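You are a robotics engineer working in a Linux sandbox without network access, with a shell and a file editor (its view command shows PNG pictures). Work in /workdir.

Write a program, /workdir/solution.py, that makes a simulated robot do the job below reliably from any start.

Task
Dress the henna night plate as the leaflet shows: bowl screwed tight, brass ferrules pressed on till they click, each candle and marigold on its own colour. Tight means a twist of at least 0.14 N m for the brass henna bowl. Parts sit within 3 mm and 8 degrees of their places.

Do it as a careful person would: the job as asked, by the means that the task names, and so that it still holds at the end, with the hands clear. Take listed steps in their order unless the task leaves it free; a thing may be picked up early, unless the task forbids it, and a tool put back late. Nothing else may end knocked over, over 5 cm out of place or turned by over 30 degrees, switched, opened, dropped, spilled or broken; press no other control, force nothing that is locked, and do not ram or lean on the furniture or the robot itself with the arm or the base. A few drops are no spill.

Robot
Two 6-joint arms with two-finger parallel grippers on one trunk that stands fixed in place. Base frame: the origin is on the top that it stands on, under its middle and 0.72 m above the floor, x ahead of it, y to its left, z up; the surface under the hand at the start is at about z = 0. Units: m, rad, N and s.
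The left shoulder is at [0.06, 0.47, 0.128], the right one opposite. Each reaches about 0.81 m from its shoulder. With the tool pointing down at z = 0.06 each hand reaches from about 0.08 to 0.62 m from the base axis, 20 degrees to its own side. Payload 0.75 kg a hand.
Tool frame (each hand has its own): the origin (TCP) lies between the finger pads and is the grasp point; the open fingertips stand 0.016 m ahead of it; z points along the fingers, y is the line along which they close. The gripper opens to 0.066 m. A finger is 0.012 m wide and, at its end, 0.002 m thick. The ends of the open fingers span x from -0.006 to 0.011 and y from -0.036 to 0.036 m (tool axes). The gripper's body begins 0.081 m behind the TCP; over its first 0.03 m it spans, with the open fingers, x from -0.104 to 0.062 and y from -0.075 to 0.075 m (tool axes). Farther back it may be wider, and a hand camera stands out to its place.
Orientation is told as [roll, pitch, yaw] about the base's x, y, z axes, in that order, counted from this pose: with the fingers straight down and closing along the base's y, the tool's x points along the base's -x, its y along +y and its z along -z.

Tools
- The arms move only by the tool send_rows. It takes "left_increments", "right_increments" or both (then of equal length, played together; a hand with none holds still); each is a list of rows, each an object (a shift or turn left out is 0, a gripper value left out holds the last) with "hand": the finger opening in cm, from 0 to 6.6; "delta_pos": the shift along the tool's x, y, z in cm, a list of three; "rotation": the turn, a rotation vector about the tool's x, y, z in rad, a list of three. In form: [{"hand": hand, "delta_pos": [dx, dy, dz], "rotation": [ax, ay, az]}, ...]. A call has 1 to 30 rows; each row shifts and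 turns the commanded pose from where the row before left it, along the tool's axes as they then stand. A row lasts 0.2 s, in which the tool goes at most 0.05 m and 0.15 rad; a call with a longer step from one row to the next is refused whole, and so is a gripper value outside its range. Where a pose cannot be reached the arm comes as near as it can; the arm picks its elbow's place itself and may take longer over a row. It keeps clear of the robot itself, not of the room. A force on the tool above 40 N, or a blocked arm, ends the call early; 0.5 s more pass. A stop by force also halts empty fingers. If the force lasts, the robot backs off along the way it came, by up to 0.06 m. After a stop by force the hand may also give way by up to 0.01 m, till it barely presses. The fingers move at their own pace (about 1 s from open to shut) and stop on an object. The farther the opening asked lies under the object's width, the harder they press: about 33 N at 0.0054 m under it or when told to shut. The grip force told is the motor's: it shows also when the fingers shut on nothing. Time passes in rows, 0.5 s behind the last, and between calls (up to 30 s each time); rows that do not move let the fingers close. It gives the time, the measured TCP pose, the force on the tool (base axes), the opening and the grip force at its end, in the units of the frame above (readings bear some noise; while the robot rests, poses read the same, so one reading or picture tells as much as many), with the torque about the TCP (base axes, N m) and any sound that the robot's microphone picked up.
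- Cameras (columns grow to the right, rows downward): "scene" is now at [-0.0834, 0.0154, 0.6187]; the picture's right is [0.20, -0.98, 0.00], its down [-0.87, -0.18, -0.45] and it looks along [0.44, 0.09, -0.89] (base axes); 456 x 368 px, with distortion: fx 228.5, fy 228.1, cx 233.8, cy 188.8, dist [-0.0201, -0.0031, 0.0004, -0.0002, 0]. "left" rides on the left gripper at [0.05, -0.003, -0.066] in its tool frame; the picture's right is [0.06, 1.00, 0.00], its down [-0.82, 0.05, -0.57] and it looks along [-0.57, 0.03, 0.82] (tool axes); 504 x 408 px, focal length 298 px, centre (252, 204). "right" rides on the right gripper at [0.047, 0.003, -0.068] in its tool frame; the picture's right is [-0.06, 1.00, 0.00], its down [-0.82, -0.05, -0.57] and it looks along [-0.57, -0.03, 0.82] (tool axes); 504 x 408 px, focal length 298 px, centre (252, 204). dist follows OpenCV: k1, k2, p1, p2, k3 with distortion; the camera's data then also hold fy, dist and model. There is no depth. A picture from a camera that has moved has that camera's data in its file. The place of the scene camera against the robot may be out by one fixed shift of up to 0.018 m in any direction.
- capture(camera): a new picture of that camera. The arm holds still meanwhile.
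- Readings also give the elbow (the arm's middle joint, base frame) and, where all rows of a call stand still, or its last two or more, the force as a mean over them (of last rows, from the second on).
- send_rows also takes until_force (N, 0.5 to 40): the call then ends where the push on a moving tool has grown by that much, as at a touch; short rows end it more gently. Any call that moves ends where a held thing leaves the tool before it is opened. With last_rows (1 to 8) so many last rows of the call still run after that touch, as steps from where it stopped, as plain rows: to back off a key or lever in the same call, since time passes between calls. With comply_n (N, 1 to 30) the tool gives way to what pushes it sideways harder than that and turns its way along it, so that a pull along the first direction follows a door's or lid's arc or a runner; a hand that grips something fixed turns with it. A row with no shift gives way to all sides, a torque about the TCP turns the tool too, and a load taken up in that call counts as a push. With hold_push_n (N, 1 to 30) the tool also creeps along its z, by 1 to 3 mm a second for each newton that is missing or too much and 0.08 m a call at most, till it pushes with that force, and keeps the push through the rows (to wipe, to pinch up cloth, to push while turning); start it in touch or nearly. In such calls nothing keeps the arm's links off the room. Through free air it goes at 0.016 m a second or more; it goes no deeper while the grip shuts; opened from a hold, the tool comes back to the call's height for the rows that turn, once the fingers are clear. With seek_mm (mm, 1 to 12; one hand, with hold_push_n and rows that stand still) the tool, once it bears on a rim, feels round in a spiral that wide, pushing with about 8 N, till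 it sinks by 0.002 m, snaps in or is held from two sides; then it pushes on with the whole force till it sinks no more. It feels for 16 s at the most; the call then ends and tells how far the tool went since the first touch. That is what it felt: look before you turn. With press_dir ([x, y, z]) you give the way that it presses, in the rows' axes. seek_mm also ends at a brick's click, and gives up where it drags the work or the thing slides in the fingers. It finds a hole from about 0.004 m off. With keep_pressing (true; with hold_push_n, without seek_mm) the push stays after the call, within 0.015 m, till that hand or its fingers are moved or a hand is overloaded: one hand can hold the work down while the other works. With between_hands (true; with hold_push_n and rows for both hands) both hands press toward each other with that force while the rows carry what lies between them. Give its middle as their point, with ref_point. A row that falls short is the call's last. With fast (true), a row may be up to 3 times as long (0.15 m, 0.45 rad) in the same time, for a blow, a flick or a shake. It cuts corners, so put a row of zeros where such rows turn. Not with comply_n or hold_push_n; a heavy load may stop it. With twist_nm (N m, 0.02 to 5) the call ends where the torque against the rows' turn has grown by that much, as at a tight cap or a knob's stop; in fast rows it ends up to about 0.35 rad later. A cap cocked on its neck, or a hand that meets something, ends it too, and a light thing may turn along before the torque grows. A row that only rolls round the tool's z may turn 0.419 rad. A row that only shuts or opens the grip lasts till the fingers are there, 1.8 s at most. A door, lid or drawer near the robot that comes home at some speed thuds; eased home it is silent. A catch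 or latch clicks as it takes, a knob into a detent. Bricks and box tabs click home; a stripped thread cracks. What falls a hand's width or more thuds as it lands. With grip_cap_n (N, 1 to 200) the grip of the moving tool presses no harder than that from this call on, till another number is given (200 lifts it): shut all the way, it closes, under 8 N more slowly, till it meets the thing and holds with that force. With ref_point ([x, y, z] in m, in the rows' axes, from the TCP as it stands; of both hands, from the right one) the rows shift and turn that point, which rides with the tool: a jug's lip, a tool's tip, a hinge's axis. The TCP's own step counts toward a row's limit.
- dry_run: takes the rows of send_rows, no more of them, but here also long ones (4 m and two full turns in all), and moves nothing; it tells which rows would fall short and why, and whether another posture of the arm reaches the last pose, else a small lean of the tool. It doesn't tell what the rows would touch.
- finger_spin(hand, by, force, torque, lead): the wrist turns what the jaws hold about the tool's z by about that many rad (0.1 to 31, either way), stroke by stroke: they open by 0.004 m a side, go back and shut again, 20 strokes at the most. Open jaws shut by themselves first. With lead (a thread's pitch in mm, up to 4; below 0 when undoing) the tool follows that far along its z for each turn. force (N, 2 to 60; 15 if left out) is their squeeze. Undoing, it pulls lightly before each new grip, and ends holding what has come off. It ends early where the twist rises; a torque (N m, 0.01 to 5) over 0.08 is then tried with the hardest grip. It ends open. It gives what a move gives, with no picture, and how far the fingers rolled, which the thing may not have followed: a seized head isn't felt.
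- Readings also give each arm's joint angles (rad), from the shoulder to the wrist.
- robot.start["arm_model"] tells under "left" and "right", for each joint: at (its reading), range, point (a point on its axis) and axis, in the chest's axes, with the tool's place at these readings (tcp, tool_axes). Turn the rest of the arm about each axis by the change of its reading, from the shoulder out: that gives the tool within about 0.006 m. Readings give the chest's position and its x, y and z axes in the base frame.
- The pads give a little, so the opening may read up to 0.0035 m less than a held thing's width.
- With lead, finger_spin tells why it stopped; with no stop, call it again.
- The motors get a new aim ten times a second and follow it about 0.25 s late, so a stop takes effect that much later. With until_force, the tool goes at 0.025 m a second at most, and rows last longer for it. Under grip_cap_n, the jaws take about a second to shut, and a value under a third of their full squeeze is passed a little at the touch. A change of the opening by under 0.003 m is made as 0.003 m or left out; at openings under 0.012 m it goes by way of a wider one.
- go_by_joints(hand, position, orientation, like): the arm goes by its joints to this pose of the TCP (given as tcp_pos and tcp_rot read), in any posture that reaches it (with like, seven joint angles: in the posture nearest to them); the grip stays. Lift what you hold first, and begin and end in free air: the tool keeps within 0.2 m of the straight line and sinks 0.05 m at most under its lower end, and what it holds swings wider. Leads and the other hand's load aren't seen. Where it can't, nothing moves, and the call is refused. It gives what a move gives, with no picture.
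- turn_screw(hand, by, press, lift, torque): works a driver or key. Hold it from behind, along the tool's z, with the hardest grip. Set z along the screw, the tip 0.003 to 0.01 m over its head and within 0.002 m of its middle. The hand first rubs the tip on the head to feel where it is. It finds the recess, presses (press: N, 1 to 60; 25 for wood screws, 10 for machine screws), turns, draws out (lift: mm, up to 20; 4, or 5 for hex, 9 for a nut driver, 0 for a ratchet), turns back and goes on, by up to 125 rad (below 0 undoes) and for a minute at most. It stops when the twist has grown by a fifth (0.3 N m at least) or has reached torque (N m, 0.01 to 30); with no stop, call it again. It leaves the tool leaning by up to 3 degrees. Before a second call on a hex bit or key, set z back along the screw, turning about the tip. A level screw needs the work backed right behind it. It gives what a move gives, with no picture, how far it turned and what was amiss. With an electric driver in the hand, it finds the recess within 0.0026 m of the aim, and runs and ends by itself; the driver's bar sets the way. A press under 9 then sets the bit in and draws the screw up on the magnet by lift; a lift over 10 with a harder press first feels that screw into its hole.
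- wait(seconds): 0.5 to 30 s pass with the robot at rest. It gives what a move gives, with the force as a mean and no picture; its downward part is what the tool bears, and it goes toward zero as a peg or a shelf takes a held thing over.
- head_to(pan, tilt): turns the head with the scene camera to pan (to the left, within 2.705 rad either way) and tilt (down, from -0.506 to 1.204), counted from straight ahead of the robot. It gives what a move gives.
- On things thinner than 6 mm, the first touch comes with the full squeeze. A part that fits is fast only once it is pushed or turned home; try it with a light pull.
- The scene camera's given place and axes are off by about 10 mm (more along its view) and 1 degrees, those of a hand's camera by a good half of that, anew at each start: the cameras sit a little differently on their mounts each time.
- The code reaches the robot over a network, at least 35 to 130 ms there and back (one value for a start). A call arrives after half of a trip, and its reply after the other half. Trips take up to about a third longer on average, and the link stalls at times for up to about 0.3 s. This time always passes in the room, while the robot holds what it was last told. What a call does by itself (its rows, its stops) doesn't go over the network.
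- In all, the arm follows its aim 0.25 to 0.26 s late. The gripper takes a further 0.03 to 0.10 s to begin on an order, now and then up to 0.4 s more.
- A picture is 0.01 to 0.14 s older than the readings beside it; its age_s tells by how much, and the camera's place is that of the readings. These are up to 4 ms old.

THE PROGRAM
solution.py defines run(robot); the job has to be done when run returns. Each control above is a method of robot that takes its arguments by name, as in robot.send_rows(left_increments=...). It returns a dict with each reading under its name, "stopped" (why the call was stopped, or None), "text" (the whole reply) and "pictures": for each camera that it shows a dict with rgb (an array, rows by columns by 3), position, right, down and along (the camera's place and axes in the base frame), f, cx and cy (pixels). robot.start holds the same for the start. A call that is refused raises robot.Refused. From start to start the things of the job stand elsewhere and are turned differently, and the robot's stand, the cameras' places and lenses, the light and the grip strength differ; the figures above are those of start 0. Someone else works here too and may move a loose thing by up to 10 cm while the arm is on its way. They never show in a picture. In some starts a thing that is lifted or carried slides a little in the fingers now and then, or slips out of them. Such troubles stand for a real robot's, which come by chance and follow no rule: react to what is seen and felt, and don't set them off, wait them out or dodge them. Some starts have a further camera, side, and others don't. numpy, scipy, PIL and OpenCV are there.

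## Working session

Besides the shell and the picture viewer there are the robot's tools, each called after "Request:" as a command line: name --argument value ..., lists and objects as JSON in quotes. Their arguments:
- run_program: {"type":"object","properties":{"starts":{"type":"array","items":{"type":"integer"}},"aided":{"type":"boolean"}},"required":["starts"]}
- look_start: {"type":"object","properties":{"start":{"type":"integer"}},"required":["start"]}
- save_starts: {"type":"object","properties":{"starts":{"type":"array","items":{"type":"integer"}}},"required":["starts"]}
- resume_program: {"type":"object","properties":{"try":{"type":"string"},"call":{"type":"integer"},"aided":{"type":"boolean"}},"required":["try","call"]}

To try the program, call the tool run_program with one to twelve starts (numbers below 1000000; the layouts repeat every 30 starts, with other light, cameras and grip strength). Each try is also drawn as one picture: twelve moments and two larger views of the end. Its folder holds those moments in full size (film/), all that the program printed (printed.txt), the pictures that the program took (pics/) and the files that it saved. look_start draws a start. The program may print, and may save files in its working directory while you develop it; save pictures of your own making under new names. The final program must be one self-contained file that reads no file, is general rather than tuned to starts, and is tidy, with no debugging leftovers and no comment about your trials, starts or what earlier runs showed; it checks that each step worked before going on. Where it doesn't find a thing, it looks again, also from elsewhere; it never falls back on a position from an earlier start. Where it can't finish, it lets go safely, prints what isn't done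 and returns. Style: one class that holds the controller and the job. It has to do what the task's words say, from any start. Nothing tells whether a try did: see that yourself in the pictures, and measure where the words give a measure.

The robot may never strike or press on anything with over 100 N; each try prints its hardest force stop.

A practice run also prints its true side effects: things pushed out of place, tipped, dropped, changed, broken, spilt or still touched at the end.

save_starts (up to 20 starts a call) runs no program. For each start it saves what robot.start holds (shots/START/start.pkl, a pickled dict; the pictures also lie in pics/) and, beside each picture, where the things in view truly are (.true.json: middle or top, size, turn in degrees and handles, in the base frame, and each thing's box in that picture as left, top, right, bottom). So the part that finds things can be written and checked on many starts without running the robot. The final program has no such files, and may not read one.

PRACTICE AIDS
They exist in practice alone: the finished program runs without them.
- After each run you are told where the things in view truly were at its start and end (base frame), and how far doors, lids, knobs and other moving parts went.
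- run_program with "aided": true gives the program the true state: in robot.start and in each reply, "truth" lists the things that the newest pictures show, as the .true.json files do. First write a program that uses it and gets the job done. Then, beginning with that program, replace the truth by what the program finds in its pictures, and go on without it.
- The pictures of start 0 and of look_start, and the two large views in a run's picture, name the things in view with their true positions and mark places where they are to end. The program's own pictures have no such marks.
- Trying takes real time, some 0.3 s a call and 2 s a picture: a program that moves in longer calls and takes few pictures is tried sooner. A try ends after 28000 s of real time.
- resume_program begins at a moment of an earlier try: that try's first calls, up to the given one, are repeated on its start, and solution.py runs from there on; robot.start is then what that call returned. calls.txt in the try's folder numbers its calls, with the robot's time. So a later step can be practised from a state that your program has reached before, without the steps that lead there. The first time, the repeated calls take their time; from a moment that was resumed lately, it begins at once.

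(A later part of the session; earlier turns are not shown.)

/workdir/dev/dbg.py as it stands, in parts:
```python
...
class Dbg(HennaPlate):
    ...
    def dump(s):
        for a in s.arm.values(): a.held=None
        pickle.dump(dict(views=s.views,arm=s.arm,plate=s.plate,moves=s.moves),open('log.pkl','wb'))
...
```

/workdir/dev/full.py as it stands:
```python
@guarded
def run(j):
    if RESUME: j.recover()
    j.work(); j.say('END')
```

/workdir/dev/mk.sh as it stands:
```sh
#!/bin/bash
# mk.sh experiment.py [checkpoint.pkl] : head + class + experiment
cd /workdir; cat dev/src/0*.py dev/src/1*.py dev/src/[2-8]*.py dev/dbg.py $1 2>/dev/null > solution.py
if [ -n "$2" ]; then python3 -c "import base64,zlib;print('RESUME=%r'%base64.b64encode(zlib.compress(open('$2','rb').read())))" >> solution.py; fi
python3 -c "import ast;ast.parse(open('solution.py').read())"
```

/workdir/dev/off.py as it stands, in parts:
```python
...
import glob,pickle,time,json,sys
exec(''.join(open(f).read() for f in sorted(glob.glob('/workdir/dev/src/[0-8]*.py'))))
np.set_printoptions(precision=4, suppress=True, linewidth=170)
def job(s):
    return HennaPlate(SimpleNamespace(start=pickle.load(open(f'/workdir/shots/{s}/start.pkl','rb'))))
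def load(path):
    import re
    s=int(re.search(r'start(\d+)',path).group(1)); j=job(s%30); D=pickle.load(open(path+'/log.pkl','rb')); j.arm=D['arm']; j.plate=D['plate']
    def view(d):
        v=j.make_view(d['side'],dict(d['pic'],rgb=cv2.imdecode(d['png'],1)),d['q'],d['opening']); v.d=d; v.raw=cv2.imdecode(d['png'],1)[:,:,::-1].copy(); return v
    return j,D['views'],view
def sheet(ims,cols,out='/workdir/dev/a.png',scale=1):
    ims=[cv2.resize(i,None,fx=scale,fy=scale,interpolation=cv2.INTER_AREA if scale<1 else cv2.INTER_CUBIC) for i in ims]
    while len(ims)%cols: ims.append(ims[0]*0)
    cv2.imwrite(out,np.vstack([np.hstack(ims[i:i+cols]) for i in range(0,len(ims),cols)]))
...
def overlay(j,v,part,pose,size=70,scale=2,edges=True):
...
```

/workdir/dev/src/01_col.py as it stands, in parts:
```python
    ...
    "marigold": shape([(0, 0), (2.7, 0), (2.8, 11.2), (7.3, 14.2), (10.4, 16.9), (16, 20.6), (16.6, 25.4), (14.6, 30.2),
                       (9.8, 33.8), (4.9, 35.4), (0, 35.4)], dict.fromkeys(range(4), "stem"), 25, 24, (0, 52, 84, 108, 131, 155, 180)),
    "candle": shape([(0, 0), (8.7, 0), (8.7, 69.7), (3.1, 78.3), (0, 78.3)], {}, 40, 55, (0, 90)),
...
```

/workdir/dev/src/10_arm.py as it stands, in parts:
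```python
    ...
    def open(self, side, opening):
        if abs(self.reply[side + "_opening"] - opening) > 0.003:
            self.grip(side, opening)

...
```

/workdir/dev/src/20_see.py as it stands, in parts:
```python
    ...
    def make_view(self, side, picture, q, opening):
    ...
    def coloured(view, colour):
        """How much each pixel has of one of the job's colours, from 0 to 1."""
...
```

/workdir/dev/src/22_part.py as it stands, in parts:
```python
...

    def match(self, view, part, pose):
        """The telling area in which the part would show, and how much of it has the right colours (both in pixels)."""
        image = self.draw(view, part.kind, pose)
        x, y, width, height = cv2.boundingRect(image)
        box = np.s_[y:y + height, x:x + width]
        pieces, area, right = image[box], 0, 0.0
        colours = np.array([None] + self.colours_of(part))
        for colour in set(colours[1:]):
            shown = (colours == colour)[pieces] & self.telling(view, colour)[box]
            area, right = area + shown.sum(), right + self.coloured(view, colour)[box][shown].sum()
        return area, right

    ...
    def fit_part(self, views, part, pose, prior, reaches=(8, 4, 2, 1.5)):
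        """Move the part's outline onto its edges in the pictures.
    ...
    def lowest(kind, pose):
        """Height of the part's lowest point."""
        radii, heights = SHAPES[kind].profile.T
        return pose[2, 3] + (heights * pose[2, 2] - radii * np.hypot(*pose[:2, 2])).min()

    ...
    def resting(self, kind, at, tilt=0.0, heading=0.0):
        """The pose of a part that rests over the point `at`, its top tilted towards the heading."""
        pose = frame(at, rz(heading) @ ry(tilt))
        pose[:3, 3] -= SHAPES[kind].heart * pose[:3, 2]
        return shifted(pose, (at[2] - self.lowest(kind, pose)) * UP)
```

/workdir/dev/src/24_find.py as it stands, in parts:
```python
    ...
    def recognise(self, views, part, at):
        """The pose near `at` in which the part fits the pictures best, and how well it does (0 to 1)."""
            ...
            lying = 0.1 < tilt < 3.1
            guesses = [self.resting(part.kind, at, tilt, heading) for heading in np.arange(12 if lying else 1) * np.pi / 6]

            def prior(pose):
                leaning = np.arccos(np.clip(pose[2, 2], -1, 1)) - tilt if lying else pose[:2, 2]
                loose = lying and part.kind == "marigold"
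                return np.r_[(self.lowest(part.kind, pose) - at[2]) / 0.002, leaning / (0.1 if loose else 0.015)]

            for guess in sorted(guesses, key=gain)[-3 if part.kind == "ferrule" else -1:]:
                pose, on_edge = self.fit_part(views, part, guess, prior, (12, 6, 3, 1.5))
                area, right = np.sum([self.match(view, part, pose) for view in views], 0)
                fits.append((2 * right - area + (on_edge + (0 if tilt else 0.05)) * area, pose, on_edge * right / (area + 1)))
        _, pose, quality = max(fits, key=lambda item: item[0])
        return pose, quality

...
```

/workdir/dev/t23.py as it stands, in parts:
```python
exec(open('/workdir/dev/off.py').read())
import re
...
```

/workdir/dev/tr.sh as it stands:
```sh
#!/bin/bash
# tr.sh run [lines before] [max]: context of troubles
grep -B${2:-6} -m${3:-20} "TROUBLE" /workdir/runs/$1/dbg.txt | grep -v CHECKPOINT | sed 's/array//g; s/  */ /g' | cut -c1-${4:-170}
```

```bash
cd /workdir && grep -E "TROUBLE" runs/0{29,30}*/dbg.txt | cut -c1-140; for r in 029_start2 029_start5 030_start11 030_start14; do echo == $r; grep -E "marigold" runs/$r/dbg.txt | grep -E "inspect|plan|TROUB" | cut -c1-190; done
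```

```text
runs/029_start0/dbg.txt:#252 t441 TROUBLE the pose is out of the arm's reach
runs/029_start0/dbg.txt:#580 t938 TROUBLE the ferrule doesn't click
runs/029_start2/dbg.txt:#546 t896 TROUBLE the marigold isn't properly in the hand
runs/029_start5/dbg.txt:#363 t657 TROUBLE the ferrule isn't where it was
runs/029_start5/dbg.txt:#631 t1036 TROUBLE the marigold isn't properly in the hand
runs/029_start9/dbg.txt:#724 t1127 TROUBLE the candle doesn't go into its place
runs/030_start10/dbg.txt:#476 t792 TROUBLE the fingers missed the marigold
runs/030_start10/dbg.txt:#489 t815 TROUBLE the marigold isn't where it was
runs/030_start10/dbg.txt:#564 t911 TROUBLE the marigold isn't properly in the hand
runs/030_start11/dbg.txt:#500 t851 TROUBLE the ferrule isn't where it was
runs/030_start11/dbg.txt:#540 t910 TROUBLE the ferrule isn't on its stud
== 029_start2
#85 t158 inspect marigold orange [0.2481 0.0631 0.0136] -> [0.2481 0.0622 0.013 ] [-0.0065  0.0063 -1.    ] q 0.51 ([0.249, 0.06, 0.022], -100.0, 180)
#85 t158 plan marigold orange ('right', np.int64(-130), False) 2.4 (array([ 0.1624, -0.1176,  0.0139]), array([0.7032, 0.7032, 0.1045]))
#496 t830 inspect marigold pink [0.1206 0.2714 0.0262] -> [0.1212 0.2724 0.0255] [-0.0016 -0.0028  1.    ] q 0.61 ([0.124, 0.271, 0.018], 121.0, 0)
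#496 t830 plan marigold pink ('left', np.int64(30), False) 0.27 None
#525 t870 inspect marigold pink [0.3952 0.2361 0.026 ] -> [0.3953 0.2356 0.0252] [-0.0031 -0.0039  1.    ] q 0.57 ([0.397, 0.233, 0.018], 35.0, 0)
#525 t870 plan marigold pink ('left', np.int64(20), False) 0.52 None
#546 t896 TROUBLE the marigold isn't properly in the hand
#560 t922 inspect marigold pink [ 0.2773 -0.1017  0.0255] -> [ 0.2776 -0.1019  0.0257] [-0.002   0.0019  1.    ] q 0.57 ([0.277, -0.104, 0.018], 9.0, 0)
#560 t922 plan marigold pink ('right', np.int64(30), False) 0.23 None
#595 t968 inspect marigold orange [0.3942 0.0938 0.0263] -> [0.3941 0.0942 0.0255] [-0.0046  0.0032  1.    ] q 0.73 ([0.395, 0.091, 0.018], -30.0, 0)
#595 t968 plan marigold orange ('left', np.int64(30), False) 0.21 None
#626 t1008 inspect marigold orange [ 0.1823 -0.0985  0.0173] -> [ 0.1812 -0.0987  0.017 ] [0.1643 0.6549 0.7376] q 0.01 ([0.156, -0.112, 0.012], -153.0, 56)
#630 t1012 inspect marigold orange [ 0.1547 -0.1046  0.0161] -> [ 0.1545 -0.1043  0.0164] [-0.2809  0.7797  0.5597] q 0.84 ([0.156, -0.112, 0.012], -153.0, 56)
#630 t1012 plan marigold orange ('right', np.int64(30), False) 0.68 None
== 029_start5
#531 t907 inspect marigold pink [0.4047 0.3052 0.0257] -> [0.4042 0.3047 0.0256] [ 0.0005 -0.0014  1.    ] q 0.55 ([0.403, 0.306, 0.018], 67.0, 0)
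#531 t907 plan marigold pink ('left', np.int64(30), False) 0.23 None
#578 t959 inspect marigold pink [0.1044 0.2086 0.0269] -> [0.1047 0.2087 0.0264] [0.0024 0.0011 1.    ] q 0.76 ([0.102, 0.209, 0.018], -26.0, 0)
#578 t959 plan marigold pink ('left', np.int64(30), False) 0.31 None
#612 t1003 inspect marigold orange [0.3801 0.4644 0.0246] -> [0.38   0.4641 0.0254] [0.0029 0.0007 1.    ] q 0.68 ([0.378, 0.465, 0.018], 170.0, 0)
#612 t1003 plan marigold orange ('left', np.int64(30), False) 0.23 None
#631 t1036 TROUBLE the marigold isn't properly in the hand
#646 t1066 inspect marigold orange [ 0.1628 -0.0208  0.024 ] -> [ 0.1588 -0.0229  0.0168] [-0.8997  0.406  -0.1605] q 0.03 ([0.162, -0.036, 0.015], 141.0, 84)
#650 t1072 inspect marigold orange [ 0.1617 -0.0442  0.016 ] -> [ 0.162  -0.0442  0.0157] [-0.3006 -0.9509  0.0741] q 0.80 ([0.162, -0.036, 0.015], 141.0, 84)
#650 t1072 plan marigold orange ('right', np.int64(40), False) 1.21 None
#682 t1118 inspect marigold orange [0.4696 0.3559 0.0259] -> [0.4695 0.3555 0.0255] [-0.0002 -0.001   1.    ] q 0.70 ([0.468, 0.356, 0.018], -39.0, 0)
#682 t1118 plan marigold orange ('left', np.int64(30), False) 0.22 None
== 030_start11
#569 t944 inspect marigold pink [0.1284 0.225  0.0258] -> [0.1285 0.2255 0.0253] [ 0.0015 -0.0006  1.    ] q 0.67 ([0.125, 0.227, 0.018], -117.0, 0)
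#569 t944 plan marigold pink ('left', np.int64(30), False) 0.24 None
#613 t993 inspect marigold pink [0.3151 0.4901 0.0094] -> [0.3149 0.4896 0.0097] [ 0.0001  0.0012 -1.    ] q 0.29 ([0.31, 0.493, 0.018], 15.0, 180)
#613 t993 plan marigold pink ('left', np.int64(140), False) 2.48 (array([0.0984, 0.1256, 0.0139]), array([ 0.7032, -0.7032,  0.1045]))
#634 t1039 inspect marigold pink [0.117  0.1067 0.0152] -> [0.1171 0.1056 0.0204] [-0.8967  0.4404 -0.0454] q 0.03 None
#647 t1065 inspect marigold pink [0.1372 0.0902 0.0088] -> [0.1373 0.0901 0.0093] [ 0.0037  0.0018 -1.    ] q 0.56 None
#647 t1065 plan marigold pink ('left', np.int64(140), False) 2.53 (array([0.0984, 0.1256, 0.0139]), array([ 0.7032, -0.7032,  0.1045]))
#666 t1105 inspect marigold pink [0.1175 0.1064 0.016 ] -> [0.1153 0.1066 0.0183] [-0.5302 -0.8316  0.1655] q 0.01 ([0.085, 0.126, 0.012], 75.0, 56)
#670 t1110 inspect marigold pink [0.0893 0.1185 0.0152] -> [0.0894 0.1184 0.0152] [ 0.141  -0.8111  0.5677] q 0.68 ([0.085, 0.126, 0.012], 75.0, 56)
#670 t1110 plan marigold pink ('left', np.int64(30), False) 0.23 None
#717 t1161 inspect marigold orange [0.2913 0.2917 0.0251] -> [0.291  0.2914 0.0253] [-0.0005  0.0015  1.    ] q 0.58 ([0.287, 0.295, 0.018], -42.0, 0)
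#717 t1161 plan marigold orange ('left', np.int64(30), False) 0.24 None
#749 t1206 inspect marigold orange [0.0468 0.313  0.0251] -> [0.0465 0.3131 0.0257] [0.0006 0.0025 1.    ] q 0.69 ([0.042, 0.315, 0.018], 53.0, 0)
#749 t1206 plan marigold orange ('left', np.int64(30), False) 0.62 None
== 030_start14
#536 t891 inspect marigold pink [0.3605 0.3858 0.0256] -> [0.3608 0.3859 0.0257] [-0.0006 -0.0028  1.    ] q 0.51 ([0.368, 0.387, 0.018], -142.0, 0)
#536 t891 plan marigold pink ('left', np.int64(30), False) 0.23 None
#567 t933 inspect marigold pink [0.3645 0.3106 0.0083] -> [0.3651 0.3103 0.0098] [ 0.0036  0.0019 -1.    ] q 0.59 ([0.372, 0.312, 0.018], -98.0, 180)
#567 t933 plan marigold pink ('left', np.int64(140), False) 2.5 (array([ 0.1176, -0.1624,  0.0139]), array([-0.7032, -0.7032,  0.1045]))
#586 t980 inspect marigold pink [ 0.101  -0.1822  0.0176] -> [ 0.1021 -0.1803  0.0164] [ 0.8581 -0.4123 -0.306 ] q 0.01 ([0.125, -0.153, 0.012], 144.0, 56)
#590 t984 inspect marigold pink [ 0.1117 -0.1584  0.0153] -> [ 0.1114 -0.1588  0.0149] [-0.7786 -0.3584  0.5151] q 0.51 ([0.125, -0.153, 0.012], 144.0, 56)
#590 t984 plan marigold pink ('right', np.int64(30), False) 0.74 None
#623 t1025 inspect marigold orange [ 0.1173 -0.0461  0.0246] -> [ 0.1174 -0.047   0.0253] [-0.0036 -0.0007  1.    ] q 0.70 ([0.125, -0.044, 0.018], -50.0, 0)
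#623 t1025 plan marigold orange ('right', np.int64(30), False) 0.2 None
#652 t1063 inspect marigold orange [0.1151 0.1894 0.0243] -> [0.1152 0.189  0.0254] [-0.0021 -0.0028  1.    ] q 0.54 ([0.122, 0.191, 0.018], 146.0, 0)
#652 t1063 plan marigold orange ('left', np.int64(30), False) 0.24 None
```

```bash
cd /workdir && dev/tr.sh 029_start2 16 1 150; dev/tr.sh 029_start5 14 2 150 | tail -15; python3 dev/zv.py 029_start2 546; cp dev/a.png dev/b.png; python3 dev/zv.py 029_start5 631; python3 -c "
import cv2,numpy as np
cv2.imwrite('/workdir/dev/a.png',np.hstack([cv2.imread('/workdir/dev/b.png'),cv2.imread('/workdir/dev/a.png')]))"
```

```text
#530 t879 at l [395.2 235.7 31.1] roll 0.59 F [-3.6, 3.6, 1.8] M [0.06, 0.02, -0.04] op 0.0477 0.0 
#531 t881 shut l [396.1 234.6 31.7] roll 0.60 F [-5.2, 3.1, 0.2] M [-0.07, -0.15, -0.03] op 0.0311 15.7 
#533 t882 held marigold [3.4 0.1 5.5] [-0.336 -0.015 -0.942] q 0.61 op 0.0311
#535 t888 held marigold [3.3 0.2 5.5] [-0.336 -0.017 -0.942] q 0.35 op 0.0311
#535 t888 plate [-0.5 -0.2 -0.6] moved 0.9 17
#537 t890 over rel [ 0.5 -0.1 23.5] [ 0.1 -0. ] F [-2.8, 11.5, -0.6] 
#538 t890 held marigold [3.3 0. 5.6] [-0.328 -0.013 -0.945] q 0.25 op 0.0311
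#538 t890 plate [ 0.1 -0.1 -0.2] moved 0.4 19
#539 t891 over rel [ 0.1 -0. 19.4] [-0.2 -0.3] F [3.5, -14.5, -1.3] 
#540 t892 z16.9 rel [-0. 0.7 16.8] [-0.2 -0.3] F [1.1, -1.3, 2.9] 
#541 t893 z14.5 rel [ 0. 0.8 13.3] [-0.1 -0.3] F [0.1, -1.6, 3.5] 
#542 t894 z12.0 rel [ 0.2 0.5 11. ] [-0.1 -0.3] F [0.1, -1.1, 3.5] 
#543 t894 z7.8 rel [0.1 0.3 7.5] [-0.1 -0.3] F [-0.3, -1.7, 3.5] 
#544 t895 z4.7 rel [0.1 0.7 3.8] [-0.1 -0.3] F [0.9, -1.6, 3.6] 
#545 t896 z1.5 rel [0.2 0.7 2.7] [-0.1 -0.3] F [0.9, -4.6, 7.8] 
#546 t896 held marigold [3.6 0. 5.2] [-0.337 -0.013 -0.941] q 0.22 op 0.0311
#546 t896 TROUBLE the marigold isn't properly in the hand
#619 t1012 held marigold [2.2 0.2 6.2] [-0.496 0.011 -0.868] q 0.76 op 0.0316
#621 t1018 held marigold [3.2 0.4 3.1] [-0.482 0.007 -0.876] q 0.64 op 0.0305
#621 t1018 plate [ 0.4 -0.4 0.2] moved 0.6 21
#622 t1019 over rel [ 0.4 -0.8 23.8] [0.1 0. ] F [-4.2, 3.4, 1.5] 
#623 t1019 held marigold [4.9 0.2 0.7] [-0.558 0.01 -0.83 ] q 0.49 op 0.0305
#623 t1019 plate [0. 0. 0.1] moved 0.2 13
#625 t1021 over rel [-0.4 -0.1 19.2] [ 0.3 -0.1] F [0.0, -0.9, 1.8] 
#626 t1022 z16.8 rel [-1.3 -0.4 18.2] [ 0.8 -0.3] F [0.9, 1.7, 9.1] 
#627 t1022 z14.4 rel [-3.1 -0.5 17.8] [ 1.3 -0.4] F [-1.3, 2.1, 10.8] 
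#628 t1034 TEXT send_rows ['the left tool went since the first touch: [0.0082, 0.0012, -0.008]']
#628 t1034 seek rel [-1.5 -8.4 9.6] [ 0.7 -0.7] F [-1.5, 1.6, 3.1] 
#629 t1035 z6.9 rel [-2. -8.1 8. ] [ 1. -0.8] F [0.2, 2.7, 9.4] 
#630 t1036 z4.2 rel [-3. -8.7 7.5] [ 1.2 -1. ] F [-0.5, 2.6, 11.5] 
#631 t1036 held marigold [ 2.2 -0.1 -2.3] [-0.504 0.017 -0.863] q 0.18 op 0.0294
#631 t1036 TROUBLE the marigold isn't properly in the hand
546 held marigold [3.6 0.  5.2] [-0.337 -0.013 -0.941] q 0.22 op 0.0311
the marigold isn't properly in the hand
631 held marigold [ 5.2  0.1 -1.5] [-0.314  0.011 -0.949] q 0.19 op 0.0294
the marigold isn't properly in the handTraceback (most recent call last):
  File "/workdir/dev/zv.py", line 10, in <module>
    S=3; size=75; c=j.project(v,carry(part.pose,0.008*UP)); M=np.array([[S,0,-S*(c[0]-size)],[0,S,-S*(c[1]-size)]],float)
                                ~~~~~^^^^^^^^^^^^^^^^^^^^
  File "<string>", line 60, in carry
TypeError: 'NoneType' object is not subscriptable
Traceback (most recent call last):
  File "/workdir/dev/zv.py", line 10, in <module>
    S=3; size=75; c=j.project(v,carry(part.pose,0.008*UP)); M=np.array([[S,0,-S*(c[0]-size)],[0,S,-S*(c[1]-size)]],float)
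                                ~~~~~^^^^^^^^^^^^^^^^^^^^
  File "<string>", line 60, in carry
TypeError: 'NoneType' object is not subscriptable
```

View /workdir/dev/a.png

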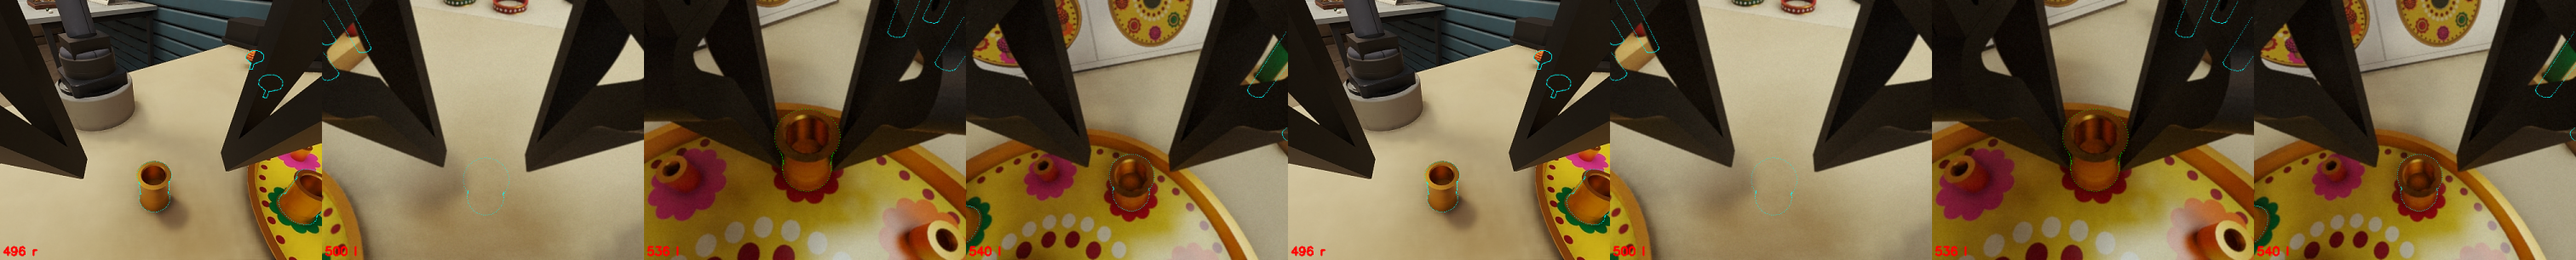

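```bash
cd /workdir && python3 - <<'E'
def sub(f,a,b,n=1):
    p='/workdir/dev/src/'+f; s=open(p).read(); assert s.count(a)>=1,(f,a); open(p,'w').write(s.replace(a,b,n))
sub('22_part.py','''    def match(self, view, part, pose):
        """The telling area in which the part would show, and how much of it has the right colours (both in pixels)."""''','''    def match(self, view, part, pose, stem=1):
        """The telling area in which the part would show, and how much of it has the right colours.

        Both are in pixels; those of a marigold's stem count `stem` times.
        """''')
sub('22_part.py','''            area, right = area + shown.sum(), right + self.coloured(view, colour)[box][shown].sum()
''','''            weight = stem if colour == "stem" else 1
            area, right = area + weight * shown.sum(), right + weight * self.coloured(view, colour)[box][shown].sum()
''')
E
cat > dev/t24.py <<'E'
# lying marigold recognition on logged inspect events
exec(open('/workdir/dev/off.py').read())
import re
ims=[]
cases=[]
for f in sorted(glob.glob('/workdir/runs/02[7-9]*/dbg.txt')+glob.glob('/workdir/runs/03*/dbg.txt')):
    ev=[]
    for l in open(f):
        m=re.match(r'#(\d+) t\d+ inspect marigold (\w+) \[(.*?)\] -> \[(.*?)\] \[(.*?)\] q (\S+) (.*)',l)
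        if m and re.search(r' (56|84|10\d|13\d)\)$',m[7]) and np.linalg.norm((np.array(m[3].split(),float)-np.array(m[4].split(),float))[:2])<0.004 and float(m[6])>0.15: ev.append((int(m[1]),m[2],np.array(m[3].split(),float),m[7]))
    if ev:
        j,V,view=load(f[:-8]); j.say=lambda *a:None
        for n,col,at,tr in ev:
            k=[i for i,d in enumerate(V) if d['n']==n][0]
            cases.append((f.split('/')[-2],n,col,at,tr,[V[k-1],V[k]],j.arm,V[k]['plate']))
pickle.dump(cases,open('/workdir/dev/mar.pkl','wb')); print(len(cases))
E
python3 dev/t24.py
cat > dev/t25.py <<'E'
exec(open('/workdir/dev/off.py').read())
ims=[]; rng=np.random.default_rng(int(sys.argv[1]) if len(sys.argv)>1 else 0)
for run,n,col,at,tr,ds,arm,plate in pickle.load(open('/workdir/dev/mar.pkl','rb')):
    j=job(0); j.arm=arm; j.plate=plate; views=[]
    for d in ds:
        v=j.make_view(d['side'],dict(d['pic'],rgb=cv2.imdecode(d['png'],1)),d['q'],d['opening']); v.raw=cv2.imdecode(d['png'],1)[:,:,::-1].copy(); views.append(v)
    part=SimpleNamespace(kind='marigold',colour=col); res=[]; t=time.time()
    for k in range(4):
        pose,q=j.recognise(views,part,at+(k>0)*np.r_[rng.normal(0,0.002,2),0]); res.append('%s %.2f'%(np.round(pose[:3,2],1),q))
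        if k==0: ims+=[overlay(j,v,part,pose,45,2,False) for v in views]; cv2.putText(ims[-2],str(n),(2,12),0,0.4,(0,0,255))
    print(run,n,tr[-4:],' | '.join(res),'%.1fs'%((time.time()-t)/4))
sheet(ims,8)
E
python3 dev/t25.py
```

```text
9
027_start3 895  84) [-0.2 -1.   0.1] 0.53 | [-0.2 -1.   0.1] 0.54 | [-0.2 -1.   0.1] 0.54 | [-0.2 -1.   0.1] 0.54 0.2s
029_start2 630  56) [-0.3  0.8  0.6] 0.83 | [-0.3  0.8  0.6] 0.83 | [-0.3  0.8  0.6] 0.82 | [-0.3  0.8  0.6] 0.83 0.2s
029_start5 650  84) [-0.3 -1.   0.1] 0.80 | [-0.3 -1.   0.1] 0.80 | [-0.3 -1.   0.1] 0.80 | [-0.3 -1.   0.1] 0.79 0.2s
029_start6 545  84) [-1.  -0.   0.1] 0.62 | [-1.  -0.   0.1] 0.62 | [-1.  -0.   0.1] 0.62 | [-1.  -0.   0.1] 0.63 0.2s
030_start10 486  56) [-0.6 -0.4  0.7] 0.24 | [-0.6 -0.4  0.7] 0.27 | [-0.4 -0.6  0.6] 0.29 | [0.8 0.3 0.6] 0.39 0.2s
030_start10 555  56) [1.  0.2 0.1] 0.36 | [0.8 0.3 0.6] 0.52 | [1.  0.2 0.1] 0.37 | [0.8 0.3 0.6] 0.52 0.2s
030_start10 584  84) [-0.5  0.8  0.1] 0.55 | [-0.5  0.8  0.1] 0.55 | [-0.5  0.8  0.1] 0.56 | [-0.5  0.8  0.1] 0.56 0.2s
030_start11 670  56) [ 0.1 -0.8  0.6] 0.68 | [ 0.2 -0.8  0.6] 0.69 | [ 0.1 -0.8  0.6] 0.68 | [ 0.1 -0.8  0.6] 0.68 0.2s
030_start14 590  56) [-0.8 -0.4  0.5] 0.51 | [-0.8 -0.3  0.6] 0.51 | [-0.8 -0.4  0.5] 0.52 | [-0.8 -0.4  0.6] 0.51 0.2s
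```

View /workdir/dev/a.png

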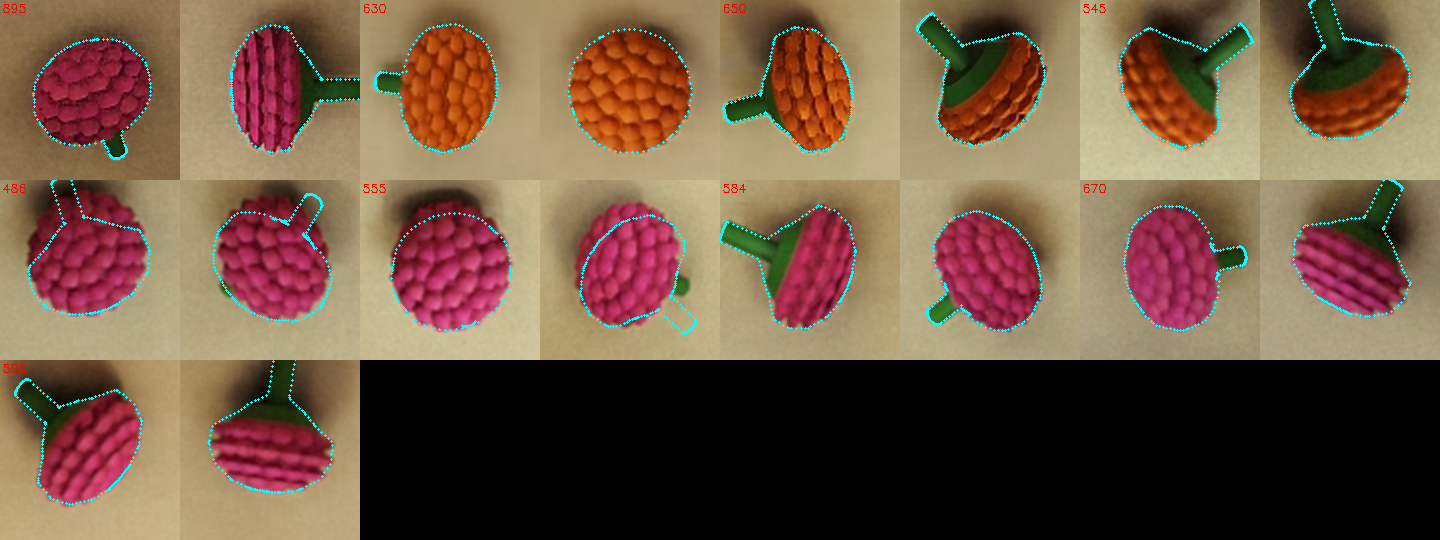

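```bash
cd /workdir && cp dev/src_bak3/22_part.py dev/src/22_part.py && sed -i 's/sorted(guesses, key=gain)\[-3 if part.kind == "ferrule" else -1:\]/sorted(guesses, key=gain)[-TRIES[part.kind]:]/' dev/src/24_find.py && echo 'TRIES = {"bowl": 1, "ferrule": 3, "marigold": 5, "candle": 2}' >> dev/src/01_col.py && python3 dev/t25.py 1
```

```text
027_start3 895  84) [-0.2 -1.   0.1] 0.53 | [-0.2 -1.   0.1] 0.53 | [-0.2 -1.   0.1] 0.54 | [-0.2 -1.   0.1] 0.54 0.6s
029_start2 630  56) [-0.3  0.8  0.6] 0.84 | [-0.3  0.8  0.6] 0.84 | [-0.3  0.8  0.6] 0.83 | [-0.3  0.8  0.6] 0.84 0.5s
029_start5 650  84) [-0.3 -1.   0.1] 0.81 | [-0.3 -1.   0.1] 0.81 | [-0.3 -1.   0.1] 0.81 | [-0.3 -1.   0.1] 0.81 0.5s
029_start6 545  84) [-1.  -0.   0.1] 0.62 | [-1.  -0.   0.1] 0.62 | [-1.  -0.   0.1] 0.62 | [-1.  -0.   0.1] 0.62 0.5s
030_start10 486  56) [0.6 0.6 0.5] 0.32 | [0.8 0.3 0.6] 0.39 | [-0.4 -0.6  0.6] 0.31 | [0.5 0.6 0.6] 0.32 0.6s
030_start10 555  56) [0.8 0.5 0.3] 0.43 | [ 0.5 -0.6  0.6] 0.33 | [0.8 0.5 0.3] 0.44 | [0.8 0.3 0.5] 0.42 0.6s
030_start10 584  84) [-0.5  0.8  0.1] 0.55 | [-0.5  0.8  0.1] 0.56 | [-0.5  0.8  0.1] 0.56 | [-0.5  0.8  0.1] 0.55 0.5s
030_start11 670  56) [ 0.1 -0.8  0.6] 0.68 | [ 0.1 -0.8  0.6] 0.69 | [ 0.1 -0.8  0.6] 0.68 | [ 0.1 -0.8  0.6] 0.68 0.6s
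030_start14 590  56) [-0.8 -0.4  0.5] 0.51 | [-0.8 -0.4  0.5] 0.51 | [-0.8 -0.3  0.5] 0.51 | [-0.8 -0.4  0.5] 0.51 0.6s
```

```bash
cd /workdir && cat > dev/t26.py <<'E'
exec(open('/workdir/dev/off.py').read())
ims=[]
for run,n,col,at,tr,ds,arm,plate in pickle.load(open('/workdir/dev/mar.pkl','rb')):
  if n in(486,555):
    j=job(0); j.arm=arm; j.plate=plate; views=[]
    for d in ds:
        v=j.make_view(d['side'],dict(d['pic'],rgb=cv2.imdecode(d['png'],1)),d['q'],d['opening']); v.raw=cv2.imdecode(d['png'],1)[:,:,::-1].copy(); views.append(v)
    part=SimpleNamespace(kind='marigold',colour=col); at=at*[1,1,0]; tilt=np.radians(56)
    prior=lambda pose:np.r_[(j.lowest('marigold',pose))/0.002,(np.arccos(pose[2,2])-tilt)/0.1]
    for h in range(12):
        g=j.resting('marigold',at,tilt,h*np.pi/6); gain=sum(2*r-a for a,r in (j.match(v,part,g) for v in views)); out=[]
        for reaches in((12,6,3,1.5),(6,4,3,2,1.5)):
            pose,e=j.fit_part(views,part,g,prior,reaches); a,r=np.sum([j.match(v,part,pose) for v in views],0); out.append('%s e%.2f sc%.0f'%(np.round(pose[:3,2],1),e,2*r-a+e*a))
        print(n,h,'%.0f'%gain,*out)
        if h==1: ims+=[overlay(j,v,part,p,45,3,True) for p in(g,pose) for v in views]
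sheet(ims,4)
E
python3 dev/t26.py
```

```text
486 0 1874 [0.8 0.4 0.4] e0.44 sc4583 [0.8 0.3 0.5] e0.43 sc4435
486 1 1960 [0.6 0.5 0.6] e0.50 sc4767 [0.7 0.5 0.5] e0.46 sc4669
486 2 1924 [0.7 0.6 0.5] e0.46 sc4628 [0.5 0.6 0.6] e0.52 sc4915
486 3 1717 [0.1 0.8 0.6] e0.34 sc3581 [0.  0.8 0.6] e0.35 sc3633
486 4 1519 [-0.3  0.7  0.6] e0.28 sc3001 [-0.4  0.7  0.6] e0.28 sc3063
486 5 1526 [-0.5  0.4  0.7] e0.27 sc3105 [-0.6  0.5  0.6] e0.23 sc2750
486 6 1789 [-0.8 -0.2  0.5] e0.32 sc3378 [-0.8 -0.1  0.5] e0.26 sc3123
486 7 2012 [-0.6 -0.4  0.7] e0.34 sc3950 [-0.6 -0.4  0.7] e0.36 sc4020
486 8 1982 [-0.4 -0.7  0.6] e0.38 sc4070 [-0.4 -0.7  0.6] e0.38 sc4067
486 9 1825 [-0.1 -0.8  0.6] e0.30 sc3565 [-0.1 -0.8  0.6] e0.30 sc3434
486 10 1738 [ 0.5 -0.7  0.6] e0.31 sc3405 [ 0.5 -0.6  0.5] e0.37 sc3601
486 11 1789 [ 0.7 -0.4  0.6] e0.33 sc3607 [ 0.7 -0.3  0.6] e0.33 sc3571
555 0 2653 [0.8 0.3 0.6] e0.68 sc7126 [0.9 0.  0.5] e0.29 sc4539
555 1 2589 [0.8 0.3 0.6] e0.69 sc7208 [0.7 0.5 0.5] e0.33 sc5081
555 2 2622 [0.6 0.6 0.5] e0.46 sc5751 [0.4 0.7 0.6] e0.28 sc4350
555 3 2165 [0.2 0.8 0.6] e0.28 sc3869 [0.1 0.9 0.5] e0.29 sc3665
555 4 1581 [-0.4  0.8  0.5] e0.18 sc2364 [-0.4  0.7  0.5] e0.21 sc2480
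555 5 1362 [-0.7  0.3  0.6] e0.27 sc2800 [-0.8  0.4  0.5] e0.23 sc2383
555 6 1648 [-0.8 -0.   0.7] e0.30 sc3366 [-0.8 -0.1  0.6] e0.32 sc3406
555 7 2139 [-0.6 -0.5  0.6] e0.37 sc4408 [-0.7 -0.4  0.5] e0.36 sc4069
555 8 2717 [-0.3 -0.7  0.7] e0.35 sc4820 [-0.4 -0.7  0.6] e0.33 sc4696
555 9 3016 [ 0.1 -0.8  0.6] e0.44 sc5507 [ 0.1 -0.8  0.6] e0.43 sc5380
555 10 2981 [ 0.6 -0.6  0.5] e0.43 sc5453 [ 0.4 -0.8  0.5] e0.44 sc5427
555 11 2809 [ 0.6 -0.6  0.5] e0.45 sc5507 [ 0.7 -0.4  0.6] e0.44 sc5434
```

View /workdir/dev/a.png

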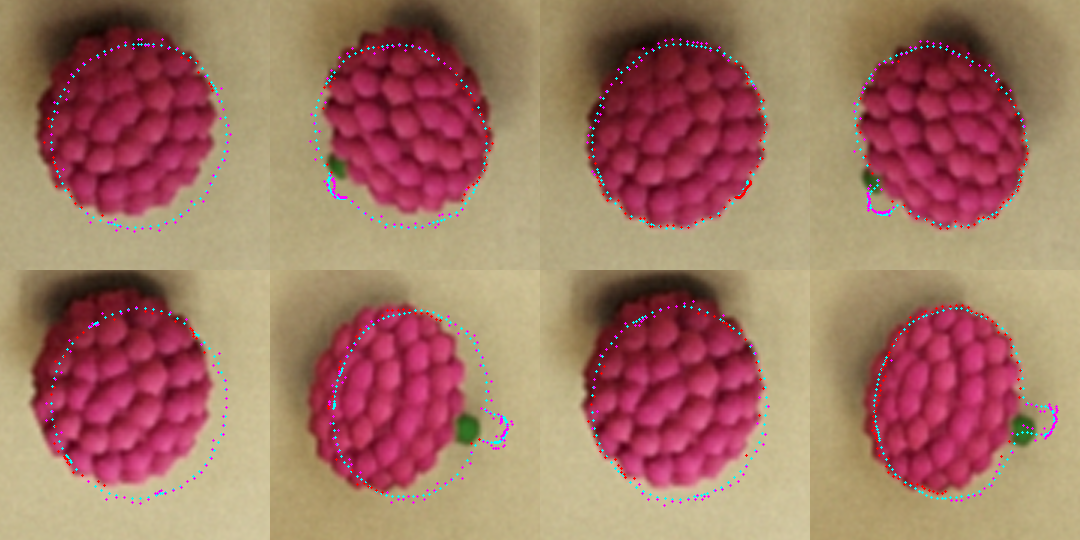

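```bash
cd /workdir && sed -i 's/^TRIES = .*/TRIES = {"bowl": 2, "ferrule": 3, "marigold": 12, "candle": 2}/; s/(0, 52, 84, 108, 131, 155, 180)/(0, 56, 84, 108, 131, 155, 180)/' dev/src/01_col.py && sed -i 's/self.fit_part(views, part, guess, prior, (12, 6, 3, 1.5))/self.fit_part(views, part, guess, prior, (12, 9, 6, 3, 1.5))/' dev/src/24_find.py && python3 dev/t25.py 1;  python3 dev/t25.py 2 | grep start10
```

```text
027_start3 895  84) [-0.2 -1.   0.1] 0.54 | [-0.2 -1.   0.1] 0.53 | [-0.2 -1.   0.1] 0.53 | [-0.2 -1.   0.1] 0.54 1.5s
029_start2 630  56) [-0.3  0.8  0.6] 0.84 | [-0.3  0.8  0.6] 0.84 | [-0.3  0.8  0.6] 0.84 | [-0.3  0.8  0.6] 0.84 1.5s
029_start5 650  84) [-0.3 -1.   0.1] 0.81 | [-0.3 -1.   0.1] 0.80 | [-0.3 -1.   0.1] 0.81 | [-0.3 -1.   0.1] 0.80 1.6s
029_start6 545  84) [-1.  -0.   0.1] 0.62 | [-1.  -0.   0.1] 0.64 | [-1.  -0.   0.1] 0.62 | [-1.  -0.   0.1] 0.62 1.5s
030_start10 486  56) [0.8 0.3 0.5] 0.40 | [0.8 0.3 0.6] 0.39 | [0.9 0.3 0.4] 0.32 | [0.8 0.3 0.5] 0.39 1.5s
030_start10 555  56) [0.8 0.3 0.6] 0.52 | [0.8 0.3 0.6] 0.52 | [0.8 0.3 0.6] 0.52 | [0.8 0.3 0.6] 0.52 1.5s
030_start10 584  84) [-0.5  0.8  0.1] 0.56 | [-0.5  0.8  0.1] 0.56 | [-0.5  0.8  0.1] 0.56 | [-0.5  0.8  0.1] 0.56 1.6s
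030_start11 670  56) [ 0.1 -0.8  0.6] 0.69 | [ 0.1 -0.8  0.6] 0.69 | [ 0.1 -0.8  0.6] 0.69 | [ 0.2 -0.8  0.6] 0.69 1.5s
030_start14 590  56) [-0.8 -0.4  0.5] 0.52 | [-0.8 -0.4  0.5] 0.52 | [-0.8 -0.4  0.5] 0.52 | [-0.8 -0.4  0.5] 0.51 1.6s
030_start10 486  56) [0.8 0.3 0.5] 0.40 | [0.8 0.3 0.5] 0.39 | [0.8 0.3 0.5] 0.40 | [0.7 0.5 0.5] 0.32 1.5s
030_start10 555  56) [0.8 0.3 0.6] 0.52 | [0.8 0.3 0.6] 0.54 | [0.8 0.3 0.6] 0.52 | [0.8 0.3 0.6] 0.53 1.5s
030_start10 584  84) [-0.5  0.8  0.1] 0.56 | [-0.5  0.8  0.1] 0.56 | [-0.5  0.8  0.1] 0.56 | [-0.5  0.8  0.1] 0.56 1.5s
```

```bash
cd /workdir && dev/mk.sh dev/full.py
```

```text
(no output)
```

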